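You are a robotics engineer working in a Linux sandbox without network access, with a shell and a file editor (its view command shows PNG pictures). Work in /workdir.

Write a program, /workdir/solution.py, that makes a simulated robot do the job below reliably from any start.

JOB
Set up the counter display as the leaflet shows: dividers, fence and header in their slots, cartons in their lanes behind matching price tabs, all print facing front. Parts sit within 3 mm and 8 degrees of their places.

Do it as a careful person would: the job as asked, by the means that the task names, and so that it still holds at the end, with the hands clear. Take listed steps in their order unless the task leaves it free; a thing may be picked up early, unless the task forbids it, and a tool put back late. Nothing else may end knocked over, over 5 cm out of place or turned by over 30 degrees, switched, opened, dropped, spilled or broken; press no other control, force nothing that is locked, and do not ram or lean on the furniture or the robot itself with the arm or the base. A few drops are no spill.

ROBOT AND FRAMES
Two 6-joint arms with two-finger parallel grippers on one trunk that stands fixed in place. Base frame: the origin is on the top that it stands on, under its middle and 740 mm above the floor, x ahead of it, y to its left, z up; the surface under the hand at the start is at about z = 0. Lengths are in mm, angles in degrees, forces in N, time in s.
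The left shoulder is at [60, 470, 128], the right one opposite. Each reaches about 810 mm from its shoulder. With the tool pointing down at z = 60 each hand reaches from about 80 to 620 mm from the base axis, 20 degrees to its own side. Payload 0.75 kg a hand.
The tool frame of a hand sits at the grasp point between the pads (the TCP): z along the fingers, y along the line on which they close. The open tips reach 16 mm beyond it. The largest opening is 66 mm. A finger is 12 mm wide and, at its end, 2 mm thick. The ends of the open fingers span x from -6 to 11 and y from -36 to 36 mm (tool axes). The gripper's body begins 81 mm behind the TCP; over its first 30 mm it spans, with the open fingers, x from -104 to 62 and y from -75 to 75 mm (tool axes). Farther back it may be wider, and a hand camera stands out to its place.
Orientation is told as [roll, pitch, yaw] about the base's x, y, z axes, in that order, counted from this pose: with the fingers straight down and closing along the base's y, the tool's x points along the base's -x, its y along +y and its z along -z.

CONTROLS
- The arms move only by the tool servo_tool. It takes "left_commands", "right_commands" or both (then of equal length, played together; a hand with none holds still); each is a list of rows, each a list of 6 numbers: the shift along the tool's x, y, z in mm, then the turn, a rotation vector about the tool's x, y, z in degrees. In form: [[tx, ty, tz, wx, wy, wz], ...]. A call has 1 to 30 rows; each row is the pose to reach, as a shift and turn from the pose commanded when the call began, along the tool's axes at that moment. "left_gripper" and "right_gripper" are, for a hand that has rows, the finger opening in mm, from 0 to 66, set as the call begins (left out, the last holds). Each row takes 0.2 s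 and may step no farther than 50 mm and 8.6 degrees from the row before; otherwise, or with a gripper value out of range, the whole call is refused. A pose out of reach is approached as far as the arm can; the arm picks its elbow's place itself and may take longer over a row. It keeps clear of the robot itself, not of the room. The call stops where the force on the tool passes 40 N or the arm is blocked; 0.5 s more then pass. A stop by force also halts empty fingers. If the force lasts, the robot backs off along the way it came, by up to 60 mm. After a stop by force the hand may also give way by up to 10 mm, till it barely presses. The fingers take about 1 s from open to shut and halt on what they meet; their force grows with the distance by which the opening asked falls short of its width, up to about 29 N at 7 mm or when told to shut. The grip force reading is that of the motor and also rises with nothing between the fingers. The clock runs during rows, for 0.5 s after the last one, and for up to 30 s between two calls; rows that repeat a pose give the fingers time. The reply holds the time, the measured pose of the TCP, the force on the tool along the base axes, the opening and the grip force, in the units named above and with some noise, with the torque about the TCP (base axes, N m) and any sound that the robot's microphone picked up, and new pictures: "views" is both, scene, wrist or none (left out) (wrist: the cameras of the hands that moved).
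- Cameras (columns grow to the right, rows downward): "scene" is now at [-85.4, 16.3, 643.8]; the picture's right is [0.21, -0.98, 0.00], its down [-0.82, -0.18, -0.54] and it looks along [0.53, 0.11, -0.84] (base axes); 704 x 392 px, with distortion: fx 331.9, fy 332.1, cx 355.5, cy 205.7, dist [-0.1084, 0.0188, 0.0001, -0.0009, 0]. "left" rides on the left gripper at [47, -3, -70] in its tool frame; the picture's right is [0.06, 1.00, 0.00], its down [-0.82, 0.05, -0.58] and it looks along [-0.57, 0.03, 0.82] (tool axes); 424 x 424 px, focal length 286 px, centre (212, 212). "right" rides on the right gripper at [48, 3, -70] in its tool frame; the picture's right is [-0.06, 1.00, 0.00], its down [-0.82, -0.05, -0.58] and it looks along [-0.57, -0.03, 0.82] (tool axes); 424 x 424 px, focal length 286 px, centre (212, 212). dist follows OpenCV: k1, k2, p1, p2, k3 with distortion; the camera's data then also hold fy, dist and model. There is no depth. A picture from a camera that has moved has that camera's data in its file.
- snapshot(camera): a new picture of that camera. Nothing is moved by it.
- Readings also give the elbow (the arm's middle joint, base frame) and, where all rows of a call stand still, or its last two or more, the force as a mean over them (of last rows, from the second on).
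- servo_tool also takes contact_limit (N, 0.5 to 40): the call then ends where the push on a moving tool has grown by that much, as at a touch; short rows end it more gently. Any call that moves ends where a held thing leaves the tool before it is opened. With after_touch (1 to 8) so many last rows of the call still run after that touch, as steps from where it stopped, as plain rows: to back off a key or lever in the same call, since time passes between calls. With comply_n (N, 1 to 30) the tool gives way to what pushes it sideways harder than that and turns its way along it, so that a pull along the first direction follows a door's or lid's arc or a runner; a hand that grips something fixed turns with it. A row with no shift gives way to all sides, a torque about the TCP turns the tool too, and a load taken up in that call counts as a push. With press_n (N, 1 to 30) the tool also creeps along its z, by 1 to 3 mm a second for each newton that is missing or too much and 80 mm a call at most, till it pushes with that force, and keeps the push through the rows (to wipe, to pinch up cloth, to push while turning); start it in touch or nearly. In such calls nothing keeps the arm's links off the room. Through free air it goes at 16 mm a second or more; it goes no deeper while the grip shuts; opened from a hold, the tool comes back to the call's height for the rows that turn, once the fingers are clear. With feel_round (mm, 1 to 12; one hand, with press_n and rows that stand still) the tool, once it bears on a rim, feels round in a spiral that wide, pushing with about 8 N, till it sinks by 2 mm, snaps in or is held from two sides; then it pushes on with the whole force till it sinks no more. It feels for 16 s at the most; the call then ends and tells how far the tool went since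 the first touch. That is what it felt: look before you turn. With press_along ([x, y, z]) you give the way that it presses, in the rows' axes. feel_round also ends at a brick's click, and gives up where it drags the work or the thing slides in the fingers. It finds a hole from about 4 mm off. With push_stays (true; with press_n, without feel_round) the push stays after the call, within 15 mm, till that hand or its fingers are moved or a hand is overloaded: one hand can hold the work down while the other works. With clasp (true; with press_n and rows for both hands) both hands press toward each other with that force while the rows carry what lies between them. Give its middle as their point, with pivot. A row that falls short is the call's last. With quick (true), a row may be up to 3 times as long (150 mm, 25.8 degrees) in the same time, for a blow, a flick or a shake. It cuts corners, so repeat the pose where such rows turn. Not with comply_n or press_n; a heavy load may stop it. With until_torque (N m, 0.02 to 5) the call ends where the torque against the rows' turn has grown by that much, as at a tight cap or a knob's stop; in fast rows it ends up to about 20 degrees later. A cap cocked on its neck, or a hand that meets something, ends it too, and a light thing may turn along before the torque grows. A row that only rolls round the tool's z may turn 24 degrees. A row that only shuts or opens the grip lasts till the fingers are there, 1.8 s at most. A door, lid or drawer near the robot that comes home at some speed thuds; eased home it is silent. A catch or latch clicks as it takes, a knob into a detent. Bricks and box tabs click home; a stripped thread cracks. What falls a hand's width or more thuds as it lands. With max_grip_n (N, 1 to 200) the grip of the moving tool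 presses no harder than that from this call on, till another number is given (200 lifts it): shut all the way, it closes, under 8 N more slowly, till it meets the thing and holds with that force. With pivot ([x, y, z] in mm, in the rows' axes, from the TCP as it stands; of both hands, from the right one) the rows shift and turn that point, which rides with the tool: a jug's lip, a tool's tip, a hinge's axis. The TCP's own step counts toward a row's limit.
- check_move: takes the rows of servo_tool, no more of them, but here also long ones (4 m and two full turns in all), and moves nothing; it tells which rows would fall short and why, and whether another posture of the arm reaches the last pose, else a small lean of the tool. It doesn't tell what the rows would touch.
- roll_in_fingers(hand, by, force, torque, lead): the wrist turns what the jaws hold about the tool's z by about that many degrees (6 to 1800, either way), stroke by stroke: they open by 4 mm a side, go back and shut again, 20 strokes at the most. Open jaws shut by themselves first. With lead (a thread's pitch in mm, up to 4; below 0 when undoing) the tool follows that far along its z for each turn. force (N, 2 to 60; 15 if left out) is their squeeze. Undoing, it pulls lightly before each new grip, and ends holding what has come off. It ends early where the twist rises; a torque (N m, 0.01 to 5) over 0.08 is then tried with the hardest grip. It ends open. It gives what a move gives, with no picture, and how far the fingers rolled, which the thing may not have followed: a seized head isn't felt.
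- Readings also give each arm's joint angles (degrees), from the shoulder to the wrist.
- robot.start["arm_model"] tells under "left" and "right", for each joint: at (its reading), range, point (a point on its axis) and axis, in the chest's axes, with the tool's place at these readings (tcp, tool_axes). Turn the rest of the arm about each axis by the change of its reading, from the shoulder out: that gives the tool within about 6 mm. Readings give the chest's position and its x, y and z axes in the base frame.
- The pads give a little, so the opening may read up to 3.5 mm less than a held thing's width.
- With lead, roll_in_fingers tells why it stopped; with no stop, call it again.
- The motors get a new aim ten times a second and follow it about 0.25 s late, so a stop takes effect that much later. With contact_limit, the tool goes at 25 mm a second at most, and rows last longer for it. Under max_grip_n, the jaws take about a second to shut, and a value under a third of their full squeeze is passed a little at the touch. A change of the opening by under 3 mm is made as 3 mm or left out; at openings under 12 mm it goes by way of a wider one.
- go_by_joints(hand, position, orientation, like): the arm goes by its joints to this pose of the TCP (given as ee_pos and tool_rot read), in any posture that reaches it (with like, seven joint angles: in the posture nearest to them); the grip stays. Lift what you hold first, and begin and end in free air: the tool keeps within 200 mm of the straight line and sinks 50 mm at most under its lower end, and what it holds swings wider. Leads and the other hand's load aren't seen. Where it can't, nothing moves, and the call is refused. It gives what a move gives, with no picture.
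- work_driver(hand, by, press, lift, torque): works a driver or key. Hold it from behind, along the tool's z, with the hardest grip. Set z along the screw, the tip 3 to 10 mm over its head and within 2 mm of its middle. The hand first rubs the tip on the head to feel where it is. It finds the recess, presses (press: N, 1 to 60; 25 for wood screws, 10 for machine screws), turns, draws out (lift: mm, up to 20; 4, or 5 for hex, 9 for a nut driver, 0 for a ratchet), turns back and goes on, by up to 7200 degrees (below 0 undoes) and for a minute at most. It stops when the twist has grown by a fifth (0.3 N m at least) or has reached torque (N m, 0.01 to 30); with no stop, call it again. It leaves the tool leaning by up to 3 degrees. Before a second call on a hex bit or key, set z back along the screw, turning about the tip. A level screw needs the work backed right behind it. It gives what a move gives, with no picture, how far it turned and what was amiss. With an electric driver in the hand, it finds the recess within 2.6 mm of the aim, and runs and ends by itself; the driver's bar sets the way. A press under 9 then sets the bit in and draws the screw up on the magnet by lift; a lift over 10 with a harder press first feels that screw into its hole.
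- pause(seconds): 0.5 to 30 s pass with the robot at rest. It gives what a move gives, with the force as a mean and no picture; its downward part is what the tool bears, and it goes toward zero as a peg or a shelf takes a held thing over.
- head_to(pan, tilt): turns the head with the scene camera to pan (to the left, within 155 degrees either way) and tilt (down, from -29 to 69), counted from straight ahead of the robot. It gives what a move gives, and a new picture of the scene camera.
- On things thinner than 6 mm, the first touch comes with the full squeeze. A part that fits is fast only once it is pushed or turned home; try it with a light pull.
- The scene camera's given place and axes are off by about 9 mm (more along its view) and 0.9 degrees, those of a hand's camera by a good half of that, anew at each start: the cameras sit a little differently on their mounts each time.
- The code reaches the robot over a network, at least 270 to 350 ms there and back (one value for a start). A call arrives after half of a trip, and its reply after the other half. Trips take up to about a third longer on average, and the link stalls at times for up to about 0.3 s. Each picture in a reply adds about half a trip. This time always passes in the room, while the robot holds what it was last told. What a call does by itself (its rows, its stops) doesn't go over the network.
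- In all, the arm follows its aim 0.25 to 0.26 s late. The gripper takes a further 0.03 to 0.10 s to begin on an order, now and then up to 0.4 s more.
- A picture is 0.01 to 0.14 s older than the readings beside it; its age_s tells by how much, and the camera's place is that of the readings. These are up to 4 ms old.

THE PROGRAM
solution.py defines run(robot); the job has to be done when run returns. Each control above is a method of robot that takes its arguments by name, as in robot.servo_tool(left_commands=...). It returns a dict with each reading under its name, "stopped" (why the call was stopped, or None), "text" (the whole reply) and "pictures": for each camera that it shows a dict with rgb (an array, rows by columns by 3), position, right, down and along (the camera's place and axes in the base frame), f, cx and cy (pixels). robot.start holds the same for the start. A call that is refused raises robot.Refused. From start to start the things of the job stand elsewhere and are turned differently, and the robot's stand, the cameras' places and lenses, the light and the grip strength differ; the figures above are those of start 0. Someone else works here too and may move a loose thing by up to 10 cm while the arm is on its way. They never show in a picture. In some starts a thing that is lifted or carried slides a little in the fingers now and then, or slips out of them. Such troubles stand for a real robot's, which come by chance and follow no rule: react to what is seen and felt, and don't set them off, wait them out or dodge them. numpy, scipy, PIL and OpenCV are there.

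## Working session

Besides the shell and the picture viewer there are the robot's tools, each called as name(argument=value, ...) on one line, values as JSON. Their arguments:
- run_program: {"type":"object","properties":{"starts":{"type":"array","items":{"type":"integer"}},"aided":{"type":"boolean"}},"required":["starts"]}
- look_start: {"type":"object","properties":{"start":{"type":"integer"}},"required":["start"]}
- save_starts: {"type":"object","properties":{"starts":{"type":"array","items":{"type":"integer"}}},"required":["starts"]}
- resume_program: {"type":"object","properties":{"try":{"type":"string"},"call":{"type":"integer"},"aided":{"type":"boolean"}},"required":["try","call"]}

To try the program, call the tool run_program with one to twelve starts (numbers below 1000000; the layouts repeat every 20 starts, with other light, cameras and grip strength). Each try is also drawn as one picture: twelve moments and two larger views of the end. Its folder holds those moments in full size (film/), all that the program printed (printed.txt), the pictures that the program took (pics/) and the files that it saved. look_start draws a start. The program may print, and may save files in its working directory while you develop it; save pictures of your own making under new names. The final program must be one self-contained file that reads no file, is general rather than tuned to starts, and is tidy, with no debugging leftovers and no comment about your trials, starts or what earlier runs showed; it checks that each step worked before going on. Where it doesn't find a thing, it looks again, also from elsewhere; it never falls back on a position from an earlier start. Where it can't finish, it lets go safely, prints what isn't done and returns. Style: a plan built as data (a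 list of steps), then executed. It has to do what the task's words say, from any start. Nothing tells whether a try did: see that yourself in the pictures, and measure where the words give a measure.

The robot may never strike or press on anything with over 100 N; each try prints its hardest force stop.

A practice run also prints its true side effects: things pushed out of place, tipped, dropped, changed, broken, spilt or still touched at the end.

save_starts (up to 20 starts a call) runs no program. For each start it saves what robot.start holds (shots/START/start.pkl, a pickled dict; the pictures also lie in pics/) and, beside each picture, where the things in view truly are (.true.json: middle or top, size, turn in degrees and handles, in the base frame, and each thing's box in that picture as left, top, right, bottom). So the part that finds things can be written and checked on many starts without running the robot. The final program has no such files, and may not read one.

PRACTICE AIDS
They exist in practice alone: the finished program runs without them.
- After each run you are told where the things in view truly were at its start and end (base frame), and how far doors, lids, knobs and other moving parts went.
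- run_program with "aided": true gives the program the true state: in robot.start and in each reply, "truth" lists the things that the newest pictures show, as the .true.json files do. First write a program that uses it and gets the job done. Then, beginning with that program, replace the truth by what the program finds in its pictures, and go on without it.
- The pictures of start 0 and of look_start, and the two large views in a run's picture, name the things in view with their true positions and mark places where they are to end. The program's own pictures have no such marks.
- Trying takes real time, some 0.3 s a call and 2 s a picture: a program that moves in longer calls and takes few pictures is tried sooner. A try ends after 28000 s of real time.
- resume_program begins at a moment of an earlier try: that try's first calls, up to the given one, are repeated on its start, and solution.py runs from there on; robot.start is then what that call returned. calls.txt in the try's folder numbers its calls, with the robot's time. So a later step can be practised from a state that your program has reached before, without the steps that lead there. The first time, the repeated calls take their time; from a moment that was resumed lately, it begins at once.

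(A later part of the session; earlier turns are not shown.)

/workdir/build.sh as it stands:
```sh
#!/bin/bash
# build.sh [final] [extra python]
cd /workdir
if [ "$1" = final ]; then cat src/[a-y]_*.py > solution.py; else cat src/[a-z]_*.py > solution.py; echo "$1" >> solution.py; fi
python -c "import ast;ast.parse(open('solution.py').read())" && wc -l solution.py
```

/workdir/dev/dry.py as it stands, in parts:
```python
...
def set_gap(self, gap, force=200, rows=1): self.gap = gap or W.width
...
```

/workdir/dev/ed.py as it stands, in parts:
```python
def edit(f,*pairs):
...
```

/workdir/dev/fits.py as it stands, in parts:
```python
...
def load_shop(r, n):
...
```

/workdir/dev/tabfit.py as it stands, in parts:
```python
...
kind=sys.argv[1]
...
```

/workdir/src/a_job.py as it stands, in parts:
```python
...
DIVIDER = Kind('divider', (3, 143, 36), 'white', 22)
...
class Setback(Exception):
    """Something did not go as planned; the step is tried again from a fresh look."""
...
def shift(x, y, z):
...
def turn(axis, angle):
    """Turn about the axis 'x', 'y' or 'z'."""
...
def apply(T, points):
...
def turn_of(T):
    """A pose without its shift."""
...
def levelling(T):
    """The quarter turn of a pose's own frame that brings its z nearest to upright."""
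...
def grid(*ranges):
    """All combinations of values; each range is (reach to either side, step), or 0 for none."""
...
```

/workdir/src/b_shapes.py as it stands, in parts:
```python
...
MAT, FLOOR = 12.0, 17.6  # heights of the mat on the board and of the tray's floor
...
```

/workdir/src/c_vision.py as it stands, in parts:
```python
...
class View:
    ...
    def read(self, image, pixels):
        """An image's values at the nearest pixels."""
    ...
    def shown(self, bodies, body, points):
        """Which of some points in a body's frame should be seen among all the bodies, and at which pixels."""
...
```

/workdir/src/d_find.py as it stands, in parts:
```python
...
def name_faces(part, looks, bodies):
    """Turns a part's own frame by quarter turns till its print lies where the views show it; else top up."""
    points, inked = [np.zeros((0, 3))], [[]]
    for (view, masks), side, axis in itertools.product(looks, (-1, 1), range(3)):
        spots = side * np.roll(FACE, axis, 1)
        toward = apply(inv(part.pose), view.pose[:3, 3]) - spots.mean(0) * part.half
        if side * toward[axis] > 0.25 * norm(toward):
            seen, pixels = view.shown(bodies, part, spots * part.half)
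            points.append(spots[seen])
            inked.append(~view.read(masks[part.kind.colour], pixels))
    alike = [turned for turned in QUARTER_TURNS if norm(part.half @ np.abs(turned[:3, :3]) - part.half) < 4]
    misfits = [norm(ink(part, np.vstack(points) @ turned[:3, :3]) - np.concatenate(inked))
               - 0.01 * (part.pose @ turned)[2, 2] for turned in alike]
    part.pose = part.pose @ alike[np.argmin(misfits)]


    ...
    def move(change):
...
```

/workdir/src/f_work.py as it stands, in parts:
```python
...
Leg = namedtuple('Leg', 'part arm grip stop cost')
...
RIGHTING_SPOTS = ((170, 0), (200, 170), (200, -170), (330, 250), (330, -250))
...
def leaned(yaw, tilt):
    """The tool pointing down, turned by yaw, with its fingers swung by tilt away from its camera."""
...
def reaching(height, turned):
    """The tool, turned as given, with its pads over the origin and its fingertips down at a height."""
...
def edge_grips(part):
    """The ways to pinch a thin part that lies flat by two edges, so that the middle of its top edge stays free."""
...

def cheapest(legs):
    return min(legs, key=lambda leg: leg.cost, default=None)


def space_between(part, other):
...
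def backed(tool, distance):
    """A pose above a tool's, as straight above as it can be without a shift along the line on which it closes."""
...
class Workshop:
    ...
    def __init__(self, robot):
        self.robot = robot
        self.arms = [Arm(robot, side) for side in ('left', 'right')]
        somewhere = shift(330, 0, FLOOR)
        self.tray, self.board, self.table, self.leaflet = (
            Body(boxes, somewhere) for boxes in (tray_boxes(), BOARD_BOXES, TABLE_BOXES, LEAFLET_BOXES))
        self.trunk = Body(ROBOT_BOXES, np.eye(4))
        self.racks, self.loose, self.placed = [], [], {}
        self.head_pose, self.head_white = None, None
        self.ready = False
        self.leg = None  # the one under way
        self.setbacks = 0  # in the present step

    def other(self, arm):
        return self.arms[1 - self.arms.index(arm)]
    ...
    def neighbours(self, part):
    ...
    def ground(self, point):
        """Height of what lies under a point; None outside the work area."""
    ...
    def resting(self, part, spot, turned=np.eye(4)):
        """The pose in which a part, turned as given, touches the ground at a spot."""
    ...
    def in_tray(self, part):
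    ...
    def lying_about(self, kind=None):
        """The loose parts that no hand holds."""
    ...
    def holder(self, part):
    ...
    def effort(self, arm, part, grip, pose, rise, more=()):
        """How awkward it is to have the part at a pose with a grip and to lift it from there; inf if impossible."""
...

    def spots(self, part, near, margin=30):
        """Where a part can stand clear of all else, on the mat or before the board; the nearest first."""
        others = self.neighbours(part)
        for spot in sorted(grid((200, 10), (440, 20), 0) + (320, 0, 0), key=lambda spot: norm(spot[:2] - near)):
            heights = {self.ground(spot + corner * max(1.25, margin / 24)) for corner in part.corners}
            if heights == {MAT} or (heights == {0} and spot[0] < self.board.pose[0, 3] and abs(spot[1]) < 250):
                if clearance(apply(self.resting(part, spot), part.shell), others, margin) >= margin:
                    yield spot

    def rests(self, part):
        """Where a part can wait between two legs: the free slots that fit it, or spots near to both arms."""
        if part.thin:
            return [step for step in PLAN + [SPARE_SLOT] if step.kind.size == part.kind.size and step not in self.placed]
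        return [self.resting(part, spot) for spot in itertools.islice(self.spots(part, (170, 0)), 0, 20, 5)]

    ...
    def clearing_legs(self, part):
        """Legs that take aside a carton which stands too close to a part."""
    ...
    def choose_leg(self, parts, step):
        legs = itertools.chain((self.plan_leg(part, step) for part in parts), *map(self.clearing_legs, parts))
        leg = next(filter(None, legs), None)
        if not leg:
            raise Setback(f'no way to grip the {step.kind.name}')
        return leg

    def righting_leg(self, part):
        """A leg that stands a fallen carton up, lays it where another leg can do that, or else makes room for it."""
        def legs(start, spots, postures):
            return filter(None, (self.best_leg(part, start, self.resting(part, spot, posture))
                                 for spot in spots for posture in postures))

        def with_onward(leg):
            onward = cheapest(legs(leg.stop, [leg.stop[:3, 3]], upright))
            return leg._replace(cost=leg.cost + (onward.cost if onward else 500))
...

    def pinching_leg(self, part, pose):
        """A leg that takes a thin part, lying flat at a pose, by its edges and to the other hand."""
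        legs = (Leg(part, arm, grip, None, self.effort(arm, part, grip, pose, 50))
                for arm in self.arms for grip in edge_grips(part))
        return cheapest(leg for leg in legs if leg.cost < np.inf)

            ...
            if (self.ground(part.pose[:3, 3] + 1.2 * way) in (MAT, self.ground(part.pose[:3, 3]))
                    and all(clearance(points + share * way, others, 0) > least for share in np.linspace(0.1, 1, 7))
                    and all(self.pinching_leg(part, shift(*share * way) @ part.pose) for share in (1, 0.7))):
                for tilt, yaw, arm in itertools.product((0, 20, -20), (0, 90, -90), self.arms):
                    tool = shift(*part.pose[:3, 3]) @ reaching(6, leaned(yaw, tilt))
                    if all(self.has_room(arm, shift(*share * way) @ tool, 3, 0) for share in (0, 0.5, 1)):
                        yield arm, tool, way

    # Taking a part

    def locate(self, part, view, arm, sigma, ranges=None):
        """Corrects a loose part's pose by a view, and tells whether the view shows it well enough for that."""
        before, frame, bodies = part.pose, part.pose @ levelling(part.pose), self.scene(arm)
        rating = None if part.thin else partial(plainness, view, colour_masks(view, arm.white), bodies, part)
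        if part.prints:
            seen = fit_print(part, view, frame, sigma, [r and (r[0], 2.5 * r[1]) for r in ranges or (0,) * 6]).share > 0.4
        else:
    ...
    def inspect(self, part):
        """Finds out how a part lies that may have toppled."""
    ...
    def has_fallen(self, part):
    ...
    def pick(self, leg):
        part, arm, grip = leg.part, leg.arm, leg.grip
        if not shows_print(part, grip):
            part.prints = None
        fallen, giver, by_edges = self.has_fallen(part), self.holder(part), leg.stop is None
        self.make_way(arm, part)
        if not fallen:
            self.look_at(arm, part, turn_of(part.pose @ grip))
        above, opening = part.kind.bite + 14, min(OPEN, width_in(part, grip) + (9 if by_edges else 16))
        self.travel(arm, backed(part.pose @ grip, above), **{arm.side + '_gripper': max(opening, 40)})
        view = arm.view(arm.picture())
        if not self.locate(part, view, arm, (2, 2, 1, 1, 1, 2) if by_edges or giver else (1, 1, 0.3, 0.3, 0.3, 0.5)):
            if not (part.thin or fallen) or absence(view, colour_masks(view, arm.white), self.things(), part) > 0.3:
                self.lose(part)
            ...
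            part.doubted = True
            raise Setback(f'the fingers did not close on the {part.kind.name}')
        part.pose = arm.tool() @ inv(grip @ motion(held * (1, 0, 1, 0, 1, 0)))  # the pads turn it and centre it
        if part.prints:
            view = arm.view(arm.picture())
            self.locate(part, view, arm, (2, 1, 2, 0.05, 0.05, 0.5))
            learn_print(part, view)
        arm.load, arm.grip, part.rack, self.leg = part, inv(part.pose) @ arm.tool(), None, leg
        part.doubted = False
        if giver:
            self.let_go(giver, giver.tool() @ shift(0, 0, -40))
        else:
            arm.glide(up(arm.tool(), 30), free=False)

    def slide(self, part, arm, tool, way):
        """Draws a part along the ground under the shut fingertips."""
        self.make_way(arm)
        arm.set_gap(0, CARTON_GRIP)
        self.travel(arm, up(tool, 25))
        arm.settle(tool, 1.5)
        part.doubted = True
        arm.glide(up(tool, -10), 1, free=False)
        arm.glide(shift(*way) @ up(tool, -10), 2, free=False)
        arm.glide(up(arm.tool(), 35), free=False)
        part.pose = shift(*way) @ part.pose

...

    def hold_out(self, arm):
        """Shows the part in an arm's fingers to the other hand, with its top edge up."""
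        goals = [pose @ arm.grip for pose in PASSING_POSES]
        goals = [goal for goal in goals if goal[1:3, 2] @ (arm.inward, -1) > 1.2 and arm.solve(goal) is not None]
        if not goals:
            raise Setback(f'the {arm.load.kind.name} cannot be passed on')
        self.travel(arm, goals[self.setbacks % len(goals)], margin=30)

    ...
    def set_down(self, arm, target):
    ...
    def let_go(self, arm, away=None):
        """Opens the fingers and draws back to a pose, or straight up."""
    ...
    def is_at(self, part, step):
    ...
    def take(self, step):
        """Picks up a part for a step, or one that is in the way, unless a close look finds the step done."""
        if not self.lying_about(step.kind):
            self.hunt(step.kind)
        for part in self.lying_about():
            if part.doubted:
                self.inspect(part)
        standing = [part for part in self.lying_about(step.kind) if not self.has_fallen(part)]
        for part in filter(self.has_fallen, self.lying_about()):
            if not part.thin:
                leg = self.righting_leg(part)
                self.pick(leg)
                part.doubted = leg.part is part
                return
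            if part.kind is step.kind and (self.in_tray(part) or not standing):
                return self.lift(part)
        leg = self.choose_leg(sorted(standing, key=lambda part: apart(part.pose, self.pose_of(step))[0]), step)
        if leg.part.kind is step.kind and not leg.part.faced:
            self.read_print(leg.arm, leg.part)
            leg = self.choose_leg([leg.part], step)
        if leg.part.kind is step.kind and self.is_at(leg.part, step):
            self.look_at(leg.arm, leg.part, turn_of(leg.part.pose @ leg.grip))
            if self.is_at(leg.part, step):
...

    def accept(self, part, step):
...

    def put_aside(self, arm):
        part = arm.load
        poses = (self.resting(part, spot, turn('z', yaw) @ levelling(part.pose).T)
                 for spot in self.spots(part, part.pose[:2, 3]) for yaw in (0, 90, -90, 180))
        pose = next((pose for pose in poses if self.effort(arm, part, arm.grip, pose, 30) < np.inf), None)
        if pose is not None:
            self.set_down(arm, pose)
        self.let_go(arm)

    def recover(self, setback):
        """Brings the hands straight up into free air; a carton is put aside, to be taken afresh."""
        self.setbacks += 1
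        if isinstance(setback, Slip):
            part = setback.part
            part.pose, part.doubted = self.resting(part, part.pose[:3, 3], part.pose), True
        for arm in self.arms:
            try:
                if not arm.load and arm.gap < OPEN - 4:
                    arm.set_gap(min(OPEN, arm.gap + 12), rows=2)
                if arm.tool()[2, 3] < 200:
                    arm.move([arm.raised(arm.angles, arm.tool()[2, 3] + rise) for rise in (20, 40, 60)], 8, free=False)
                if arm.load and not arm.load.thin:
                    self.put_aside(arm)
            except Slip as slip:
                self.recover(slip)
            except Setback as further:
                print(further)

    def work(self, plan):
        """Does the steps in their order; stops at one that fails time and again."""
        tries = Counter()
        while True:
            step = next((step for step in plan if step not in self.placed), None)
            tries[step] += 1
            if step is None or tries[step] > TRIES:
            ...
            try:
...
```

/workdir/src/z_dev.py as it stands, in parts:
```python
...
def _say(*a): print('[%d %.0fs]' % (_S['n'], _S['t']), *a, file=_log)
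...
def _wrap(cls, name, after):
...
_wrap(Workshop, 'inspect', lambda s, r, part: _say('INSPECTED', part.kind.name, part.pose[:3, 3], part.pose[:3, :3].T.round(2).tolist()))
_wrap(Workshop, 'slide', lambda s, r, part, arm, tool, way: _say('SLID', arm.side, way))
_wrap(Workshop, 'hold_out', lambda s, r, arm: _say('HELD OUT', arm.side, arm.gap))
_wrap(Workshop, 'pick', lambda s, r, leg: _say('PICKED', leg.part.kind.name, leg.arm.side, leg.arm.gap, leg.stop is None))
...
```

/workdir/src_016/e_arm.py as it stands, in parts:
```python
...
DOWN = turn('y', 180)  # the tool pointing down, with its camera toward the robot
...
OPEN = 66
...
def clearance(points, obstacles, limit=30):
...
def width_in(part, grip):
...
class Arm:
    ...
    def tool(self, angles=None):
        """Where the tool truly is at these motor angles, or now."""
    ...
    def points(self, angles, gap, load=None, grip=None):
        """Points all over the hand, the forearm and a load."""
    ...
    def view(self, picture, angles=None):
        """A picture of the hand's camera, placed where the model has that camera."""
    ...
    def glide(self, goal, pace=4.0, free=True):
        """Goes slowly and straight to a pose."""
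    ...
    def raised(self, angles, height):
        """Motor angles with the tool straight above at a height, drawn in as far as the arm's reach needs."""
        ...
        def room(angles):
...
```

```bash
cd /workdir/dev && cat ed.py && cat > /tmp/e1.py <<'EOF'
from ed import edit
edit('d_find.py',
("""            seen, pixels = view.shown(bodies, part, spots * part.half)
            points.append(spots[seen])
            inked.append(~view.read(masks[part.kind.colour], pixels))
""","""            seen, pixels = view.shown(bodies, part, spots * part.half)
            plain, white, green = (view.read(masks[name], pixels) for name in (part.kind.colour, 'white', 'green'))
            lit = plain | white | green | (not part.thin)  # a thin part may stand in deep shadow
            points.append(spots[seen][lit])
            inked.append(~plain[lit])
"""))
edit('f_work.py',
("""def cheapest(legs):""",'''def level_grips(part):
    """The ways to pinch a fallen thin part by any two edges with the fingertips level, each with its cost."""
    for axis, sign, share, tilt in itertools.product((1, 2), (1, -1), (0, 0.4, -0.4, 0.75, -0.75), (0, 20, -20)):
        across = sign * part.half[axis] * part.pose[:3, axis]
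        x, y, z = part.pose[:3, 3] + share * part.half[3 - axis] * part.pose[:3, 3 - axis]
        turned = leaned(np.degrees(np.arctan2(-across[0], across[1])), tilt)
        if part.kind.size[axis] < OPEN:
            yield (inv(part.pose) @ shift(x, y, 0) @ reaching(z - abs(across[2]) + 1, turned),
                   8 * abs(share) + 0.2 * abs(tilt))


def is_by_edges(part, grip):
    return part.thin and width_in(part, grip) > min(part.kind.size)


def cheapest(legs):'''),
("""        self.setbacks = 0  # in the present step
""","""        self.setbacks = 0  # in the present step
        self.misses = 0  # attempts to pick something up since the last one that worked
"""),
(("    def spots(self, part, near, margin=30):","    def rests(self, part):"),'''    def spots(self, part, near, margin=30, turned=np.eye(4)):
        """Where a part can stand clear of all else, on the mat or before the board; the nearest first."""
        others, corners = self.neighbours(part), apply(turn_of(turned), part.corners)
        for spot in sorted(grid((200, 10), (440, 20), 0) + (320, 0, 0), key=lambda spot: norm(spot[:2] - near)):
            heights = {self.ground(spot + corner * max(1.25, margin / 24)) for corner in corners}
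            in_front = heights == {0} and spot[0] < self.board.pose[0, 3] and abs(spot[1]) < 250
            if heights == {MAT} or in_front and part.kind is not DIVIDER:  # white doesn't show against the table
                if clearance(apply(self.resting(part, spot, turned), part.shell), others, margin) >= margin:
                    yield spot

    def aside(self, arm, part, grip, posture, near):
        """A pose clear of all else in which an arm can leave a part that it holds in a posture, or None."""
        square = turn('z', np.degrees(np.arctan2(posture[0, 1], posture[1, 1]))) @ posture
        for margin, yaw in itertools.product((50, 30, 15) if part.thin else (30, 15), (0, 180, 90, -90)):
            turned = turn('z', yaw) @ square
            for spot in itertools.islice(self.spots(part, near, margin, turned), 0, 40, 4):
                if self.effort(arm, part, grip, self.resting(part, spot, turned), 30) < np.inf:
                    return self.resting(part, spot, turned)
        return None

'''),
(("    def pinching_leg(self, part, pose):","    # Taking a part"),'''    def lifting_leg(self, part):
        """A leg that pinches a fallen thin part, for the other hand or to lay it in the open; else one that makes room."""
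        ways = [(grip, None, 0) for grip in edge_grips(part)]
        ways += [(grip, part.pose, 12 + cost) for grip, cost in level_grips(part)]
        legs = [Leg(part, arm, grip, stop, cost + self.effort(arm, part, grip, part.pose, 50))
                for grip, stop, cost in ways for arm in self.arms]
        legs = sorted((leg for leg in legs if leg.cost < np.inf), key=lambda leg: leg.cost)
        for leg in legs[min(2 * self.misses, len(legs) // 2):][:6]:
            if leg.stop is None:
                return leg
            stop = self.aside(leg.arm, part, leg.grip, part.pose, RIGHTING_SPOTS[0])
            if stop is not None:
                return leg._replace(stop=stop)
        return self.room_leg(part)

    def room_leg(self, part):
        """A leg that takes a carton away from beside a fallen part, even one that was in its place."""
        for step, other in list(self.placed.items()):
            if not other.thin and space_between(part, other) < 25:
                self.loose.append(self.placed.pop(step))
        leg = next(filter(None, self.clearing_legs(part)), None)
        if not leg:
            raise Setback(f'no way to grip the fallen {part.kind.name}')
        return leg

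'''),
("""                return leg
        for step, other in list(self.placed.items()):
            if not other.thin and space_between(part, other) < 25:
                self.loose.append(self.placed.pop(step))
        leg = next(filter(None, self.clearing_legs(part)), None)
        if not leg:
            raise Setback(f'no way to grip the fallen {part.kind.name}')
        return leg

    def lifting_leg""","""                return leg
        return self.room_leg(part)

    def lifting_leg"""),
("""        fallen, giver, by_edges = self.has_fallen(part), self.holder(part), leg.stop is None
""","""        fallen, giver, by_edges = self.has_fallen(part), self.holder(part), is_by_edges(part, grip)
        self.misses += 1
"""),
("""        part.doubted = False
        if giver:""","""        part.doubted, self.misses = fallen, 0
        if giver:"""),
(("    def slide(self, part, arm, tool, way):","    def hold_out(self, arm):"),""),
(("""        for part in self.lying_about():
            if part.doubted:""","""        leg = self.choose_leg(sorted(standing"""),"""        for part in self.lying_about():
            if part.doubted and (part.kind is step.kind or not part.thin):
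                self.inspect(part)
                if part.thin and self.is_at(part, step):
                    return self.accept(part, step)
        standing = [part for part in self.lying_about(step.kind) if not self.has_fallen(part)]
        for part in filter(self.has_fallen, self.lying_about()):
            if not part.thin:
                return self.pick(self.righting_leg(part))
            if part.kind is step.kind and (self.in_tray(part) or not standing):
                return self.pick(self.lifting_leg(part))
"""),
(("    def put_aside(self, arm):","    def work(self, plan):"),'''    def put_aside(self, arm):
        part = arm.load
        posture = DOWN @ inv(arm.grip) if is_by_edges(part, arm.grip) else levelling(part.pose).T
        pose = self.aside(arm, part, arm.grip, posture, part.pose[:2, 3])
        if pose is not None:
            self.set_down(arm, pose)
        self.let_go(arm)

    def withdraw(self, arm):
        """Opens empty fingers a little, and brings the hand straight up into free air."""
        if not arm.load and arm.gap < OPEN - 4:
            with suppress(Setback):
                arm.set_gap(min(OPEN, arm.gap + 12), rows=2)
                arm.glide(backed(arm.tool(), 30), 8, free=False)
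        if arm.tool()[2, 3] < 200:
            arm.move([arm.raised(arm.angles, arm.tool()[2, 3] + rise) for rise in (20, 40, 60)], 8, free=False)

    def recover(self, setback):
        """Frees the hands; a carton, or a part held by its edges, is put aside to be taken afresh."""
        self.setbacks += 1
        if isinstance(setback, Slip):
            part = setback.part
            part.pose, part.doubted = self.resting(part, part.pose[:3, 3], part.pose), True
        for arm in sorted(self.arms, key=lambda arm: bool(arm.load)):
            try:
                self.withdraw(arm)
                if arm.load and (not arm.load.thin or is_by_edges(arm.load, arm.grip)):
                    self.put_aside(arm)
            except Slip as slip:
                self.recover(slip)
            except Setback as further:
                print(further)

'''))
edit('z_dev.py',("""_wrap(Workshop, 'slide', lambda s, r, part, arm, tool, way: _say('SLID', arm.side, way))
""","""_wrap(Workshop, 'lifting_leg', lambda s, r, part: _say('LIFT', r.part.kind.name, r.arm.side, round(r.cost), r.stop is None or r.stop[:3, 3], r.grip[:3, 3], r.grip[:3, 1], s.misses))
"""))
EOF
python /tmp/e1.py 2>&1 | tail -3 || true; PYTHONPATH=. python /tmp/e1.py; cd .. && ./build.sh "" && cat dev/dry.py | head -60
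```

```text
def edit(f,*pairs):
    f='/workdir/src/'+f if '/' not in f else f
    s=open(f).read()
    for a,b in pairs:
        if isinstance(a,tuple):
            assert s.count(a[0])==1,(s.count(a[0]),a[0])
            i=s.index(a[0]); j=s.index(a[1],i) if a[1] else len(s); s=s[:i]+b+s[j:]
        else:
            assert s.count(a)==1,(s.count(a),a)
            s=s.replace(a,b)
    open(f,'w').write(s)
  File "/tmp/e1.py", line 1, in <module>
    from ed import edit
ModuleNotFoundError: No module named 'ed'
2012 solution.py
from fits import *
G = globals(); import lib; L = lib.__dict__
OFF = lambda s: {0:(0,0),9:(0,0),12:(50,-100),13:(50,0),17:(50,0)}.get(s % 20,(50,-50))
class Fake:
    class Refused(Exception): pass
def make(s):
    d, parts = shot(s % 20); r = Fake(); r.start = d
    w = Workshop(r); off = OFF(s)
    for b in (w.tray,w.board,w.table,w.leaflet): b.pose = shift(295.3+off[0],5+off[1],FLOOR)
    parts.append(Part(LIGHTS, shift(340+off[0],174+off[1],41)))
    w.loose = parts
    if s > 100: parts[8].pose = shift(-38, 1, 0) @ parts[8].pose
    for p in parts:
        p.faced = True
        if p.thin: p.rack = Body(rack_boxes(p), p.pose); w.racks.append(p.rack)
    return w
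LOG = []
def send(self, poses, **o):
    if self.side + '_gripper' in o: self.gap = o[self.side + '_gripper']
    for p in poses[::2] + poses[-1:]:
        self.aim = self.reading = p; self.angles = joint_angles(self.side, p)
        if self.load: self.load.pose = self.tool() @ inv(self.grip)
        if W.other(self): LOG.append(clearance(self.points(self.angles, self.gap, self.load, self.grip), W.other(self).bodies(), 30))
    W.rows += len(poses) + 4
Arm.send = send
def set_gap(self, gap, force=200, rows=1): self.gap = gap or W.width
Arm.set_gap = set_gap
Arm.picture = lambda self: self.robot.start['pictures'][self.side]
L['PLAY'] = np.zeros(6)
L['fit_body'] = lambda *a, **k: Fit(1, 100, np.eye(6))
Workshop.look_around = lambda self: [self.park(a) for a in sorted(self.arms, key=lambda arm: arm.tool()[1, 3] * arm.inward)]
Workshop.sight = lambda self, arm: None
Workshop.survey = lambda self, *a: None
Workshop.face_on = lambda self, p: None
Workshop.locate = lambda *a: True
def wrap(cls, name, before=None, after=None):
    old = getattr(cls, name)
    def new(self, *a, **k):
        if before: before(self, *a, **k)
        r = old(self, *a, **k)
        if after: after(self, r, *a, **k)
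        return r
    setattr(cls, name, new)
def gd(g): return 'y%.0f t%.0f' % (np.degrees(np.arctan2(-g[0, 1], g[1, 1])), np.degrees(np.arcsin(g[2, 0])))
L['fit_print'] = lambda *a, **k: Fit(1, 100, np.eye(6))
L['learn_print'] = lambda part, v: setattr(part, 'prints', 1)
Workshop.inspect = lambda w, p: setattr(p, 'doubted', False)
def on_pick(w, leg):
    part = leg.part
    w.width = width_in(part, leg.grip)
    print(' | %s %s %s c%.0f %s' % (part.kind.name[:3], leg.arm.side[0], gd(leg.grip), leg.cost, '' if isinstance(leg.stop, Step) else 'AIR' if leg.stop is None else leg.stop[:2, 3].round()), end='')
wrap(Workshop, 'pick', on_pick)
0 and wrap(Workshop, 'watch', after=lambda w, r, a, *k: print(' | watch', a.tool()[:3, 3].round(), gd(a.tool()), end=''))
if __name__ == '__main__':
  for s in map(int, sys.argv[1:]):
    W = make(s); W.rows = 0; LOG.clear(); t = time.time(); print('\nlayout', s, end='')
    for a in W.arms: a.send([shift(260, -420 * a.inward, 240) @ DOWN])
    W.ready = True; W.work(PLAN); W.finish(); print('\n  placed', len(W.placed), end='')
    print('\n  arm-arm %.0f rows %d cpu %.0f' % (min(LOG), W.rows, time.time() - t))
```

```bash
cd /workdir/dev && cat > /tmp/e2.py <<'EOF'
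from ed import edit
edit('f_work.py',
("""        fallen, giver, by_edges = self.has_fallen(part), self.holder(part), is_by_edges(part, grip)
""","""        giver, by_edges = self.holder(part), is_by_edges(part, grip)
        fallen = self.has_fallen(part) and not giver
"""))
EOF
PYTHONPATH=. python /tmp/e2.py; cd .. && ./build.sh "" && cd dev && sed -i "/wrap(Workshop,'slide'/d" dryflat.py && grep -n "def load_shop" -A28 fits.py; (timeout 500 python dryflat.py 1 14 > /tmp/o1.txt 2>&1 &) ; ls ../runs/017_start183/shop1[4-9]* ../runs/017_start18[12]/shop1[3-7]*
```

```text
2013 solution.py
24:def load_shop(r, n):
25-    seen = {}
26-    def build(o):
27-        if isinstance(o, dict) and '_class' in o:
28-            if id(o) not in seen:
29-                cls = globals()[o['_class']]; seen[id(o)] = x = cls.__new__(cls)
30-                x.__dict__.update({k: build(v) for k, v in o.items() if k != '_class'})
31-            return seen[id(o)]
32-        if isinstance(o, tuple) and len(o) == 2 and isinstance(o[0], str) and o[0] == 'Step': return PLAN[o[1]]
33-        if isinstance(o, tuple) and len(o) == 2 and isinstance(o[0], str) and o[0] == 'Kind': return [k for k in SURVEY_ORDER if k.name == o[1]][0]
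34-        if isinstance(o, (list, tuple)): return type(o)(build(x) for x in o)
35-        if isinstance(o, dict): return {build(k): build(v) for k, v in o.items()}
36-        return o
37-    w = build(pickle.load(open(f'{run_dir(r)}/shop{n}.pkl', 'rb'))); w.robot = type('R', (), dict(start=shot(0)[0]))
38-    return w
../runs/017_start181/shop136.pkl
../runs/017_start181/shop140.pkl
../runs/017_start181/shop150.pkl
../runs/017_start181/shop154.pkl
../runs/017_start181/shop155.pkl
../runs/017_start181/shop156.pkl
../runs/017_start181/shop157.pkl
../runs/017_start181/shop158.pkl
../runs/017_start181/shop159.pkl
../runs/017_start181/shop160.pkl
../runs/017_start181/shop172.pkl
../runs/017_start181/shop176.pkl
../runs/017_start182/shop153.pkl
../runs/017_start182/shop163.pkl
../runs/017_start182/shop167.pkl
../runs/017_start182/shop168.pkl
../runs/017_start182/shop178.pkl
../runs/017_start183/shop145.pkl
../runs/017_start183/shop149.pkl
../runs/017_start183/shop167.pkl
../runs/017_start183/shop168.pkl
../runs/017_start183/shop170.pkl
../runs/017_start183/shop188.pkl
../runs/017_start183/shop189.pkl
../runs/017_start183/shop191.pkl
../runs/017_start183/shop195.pkl
../runs/017_start183/shop196.pkl
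../runs/017_start183/shop198.pkl
```

```bash
cd /workdir/dev && cat > lift.py <<'EOF'
from fits import *
for a in sys.argv[1:]:
    r,n=a.split(':'); w=load_shop(r,int(n))
    for p in w.lying_about():
        if p.thin and w.has_fallen(p):
            print(a,p.kind.name,p.pose[:3,3].round(),p.pose[:3,0].round(2))
            for m in (0,1,2):
                w.misses=m; t=time.time()
                try:
                    leg=w.lifting_leg(p); tool=leg.part.pose@leg.grip
                    print('   ',leg.part.kind.name,leg.arm.side,round(leg.cost),leg.stop is None or leg.stop[:3,3].round(),'grip',leg.grip[:3,3].round(),'z',tool[:3,2].round(2),'%.0fs'%(time.time()-t))
                except Setback as e: print('   ',e,'%.0fs'%(time.time()-t))
EOF
python lift.py 17.181:150 17.182:163 17.183:167 17.181:857 17.182:497; cat /tmp/o1.txt
```

```text
17.181:150 divider [ 385. -238.   23.] [ 0.    0.54 -0.84]
    divider right 27 [480. -80.  23.] grip [-6. -3.  4.] z [ 0. -0. -1.] 3s
    divider right 32 [470. -80.  23.] grip [-8. -0.  5.] z [ 0.34 -0.   -0.94] 3s
    divider right 34 [480. -80.  23.] grip [-6. -6.  4.] z [-0.34  0.   -0.94] 3s
17.182:163 divider [ 384. -220.   23.] [-0.   -0.51  0.86]
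    divider right 27 [ 380. -240.   23.] grip [7. 3. 4.] z [ 0.  0. -1.] 3s
    divider right 32 [480. -60.  23.] grip [  7. -26.   4.] z [ 0.  0. -1.] 3s
    divider right 35 [470.   0.  23.] grip [ 7. -6.  4.] z [ 0.34  0.   -0.94] 3s
17.183:167 divider [ 392. -363.   23.] [0.   0.43 0.91]
    divider right 16 True grip [ 17. -51.   0.] z [-0.   -0.43 -0.91] 0s
    divider right 29 [500.   0.  23.] grip [10. -0.  5.] z [ 0.34 -0.03 -0.94] 2s
    divider right 31 [ 490. -120.   23.] grip [ 8. 25.  4.] z [ 0.  0. -1.] 3s
17.181:857 divider [ 385. -240.   22.] [ 0.    0.48 -0.88]
    divider right 28 [ 490. -100.   22.] grip [-7. -3.  4.] z [ 0.  0. -1.] 1s
    divider right 35 [480. -60.  22.] grip [-7. -6.  4.] z [-0.34 -0.   -0.94] 3s
    divider right 36 [ 380. -320.   22.] grip [-7.  6.  4.] z [ 0.34  0.   -0.94] 3s
17.181:857 teal tab [275.  93.  14.] [ 0.  0. -1.]
    teal tab left 15 True grip [-17.   0.   3.] z [ 0. -0. -1.] 0s
    teal tab left 27 [170.   0.   2.] grip [-17.  -0.   3.] z [ 0. -0. -1.] 0s
    teal tab left 30 [170.   0.   2.] grip [-17.  -0.   9.] z [ 0. -0. -1.] 0s
17.181:857 orange tab [254. 138.  20.] [0.28 0.23 0.93]
    orange tab left 19 [170.   0.   8.] grip [18.  7.  0.] z [-0.27 -0.21 -0.94] 0s
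    orange tab left 19 [170.   0.   8.] grip [17.  3.  0.] z [ 0.  0. -1.] 0s
    orange tab left 22 [170.   0.   8.] grip [14. 11.  0.] z [ 0.27  0.21 -0.94] 0s
17.182:497 divider [ 384. -222.   21.] [-0.    0.49 -0.87]
    divider right 29 [490. -80.  22.] grip [-7. -3.  4.] z [ 0. -0. -1.] 1s
    divider right 34 [490.   0.  22.] grip [-9. -0.  5.] z [ 0.34 -0.   -0.94] 2s
    divider right 37 [490.   0.  22.] grip [-9. 29.  5.] z [ 0.34 -0.   -0.94] 2s
17.182:497 teal tab [244. 107.  20.] [ 0.   -0.3   0.95]
    teal tab left 16 [160.   0.   8.] grip [16.  2.  1.] z [-0. -0. -1.] 0s
    teal tab right 21 [160.   0.   8.] grip [17. 13.  1.] z [ 0.07  0.34 -0.94] 0s
    teal tab right 21 [160.   0.   8.] grip [17.  5.  1.] z [ 0.07  0.34 -0.94] 0s

L13 purp [-107.   89.    2.] | pur l y-0 t-90 c18 AIR | pur r y90 t-0 c26  -> ok aa 3 2s
L13 oran [-132.   61.   -4.] | ora l y-0 t-90 c15 AIR | ora r y90 t-10 c26  -> ok aa 6 2s
L12 fenc [ -81. -207.   -4.] | fen r y45 t0 c15 AIR | fen l y-90 t-20 c28  -> ok aa 10 2s
L13 fenc [ -71. -251.   -4.] | fen r y45 t-0 c15 AIR | fen l y-90 t-10 c16  -> ok aa 8 2s
L12 purp [-104.  131.   -4.] | pur l y-136 t-0 c29 [160.   0.] | pur r y-0 t90 c18 AIR | pur l y-90 t-10 c83  | pur r y90 t-0 c24  -> ok aa 7 4s
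L0 divi [  14. -106.    2.] | div r y-45 t-0 c15 AIR | div l y-90 t-30 c28  -> ok aa 0 2s
L3 oran [-94. 209.  -4.] | peg l y-0 t-0 c0 [160.  60.] | ora l y-77 t0 c27 [160. -40.] | ora r y-0 t-90 c18 AIR | ora l y-90 t-0 c26  -> ok aa 3 4s
L12 divi [  -0. -133.   -4.] ! no way to grip the fallen divider ! no way to grip the fallen divider ! no way to grip the fallen divider ! no way to grip the fallen divider ! no way to grip the fallen divider -> FAILED aa 30 1s
L13 purp [-106.   45.    2.] ! no way to grip the fallen purple tab ! no way to grip the fallen purple tab ! no way to grip the fallen purple tab ! no way to grip the fallen purple tab ! no way to grip the fallen purple tab -> FAILED aa 30 3s
L12 fenc [-110. -235.   -4.] | fen r y45 t-0 c18 AIR | fen l y-90 t-20 c19  -> ok aa 11 2s
L12 teal [-101.  211.   -4.] | tea l y-62 t-0 c40 [160.   0.] | tea r y-0 t90 c18 AIR | tea l y-90 t-20 c35  -> ok aa 9 3s
L13 purp [-103.   82.    2.] | pur l y180 t-90 c16 AIR | pur r y90 t-0 c30  -> ok aa 3 3s
L13 purp [-109.  146.   -4.] | pur l y-39 t0 c27 [160.   0.] | pur l y-0 t90 c18 AIR | pur r y90 t-0 c24  -> ok aa 6 3s
L0 oran [-77. 194.  -4.] | ora l y180 t70 c35 [130.   0.] | ora l y180 t90 c18 AIR | ora r y90 t-10 c22  -> ok aa 7 6s
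```

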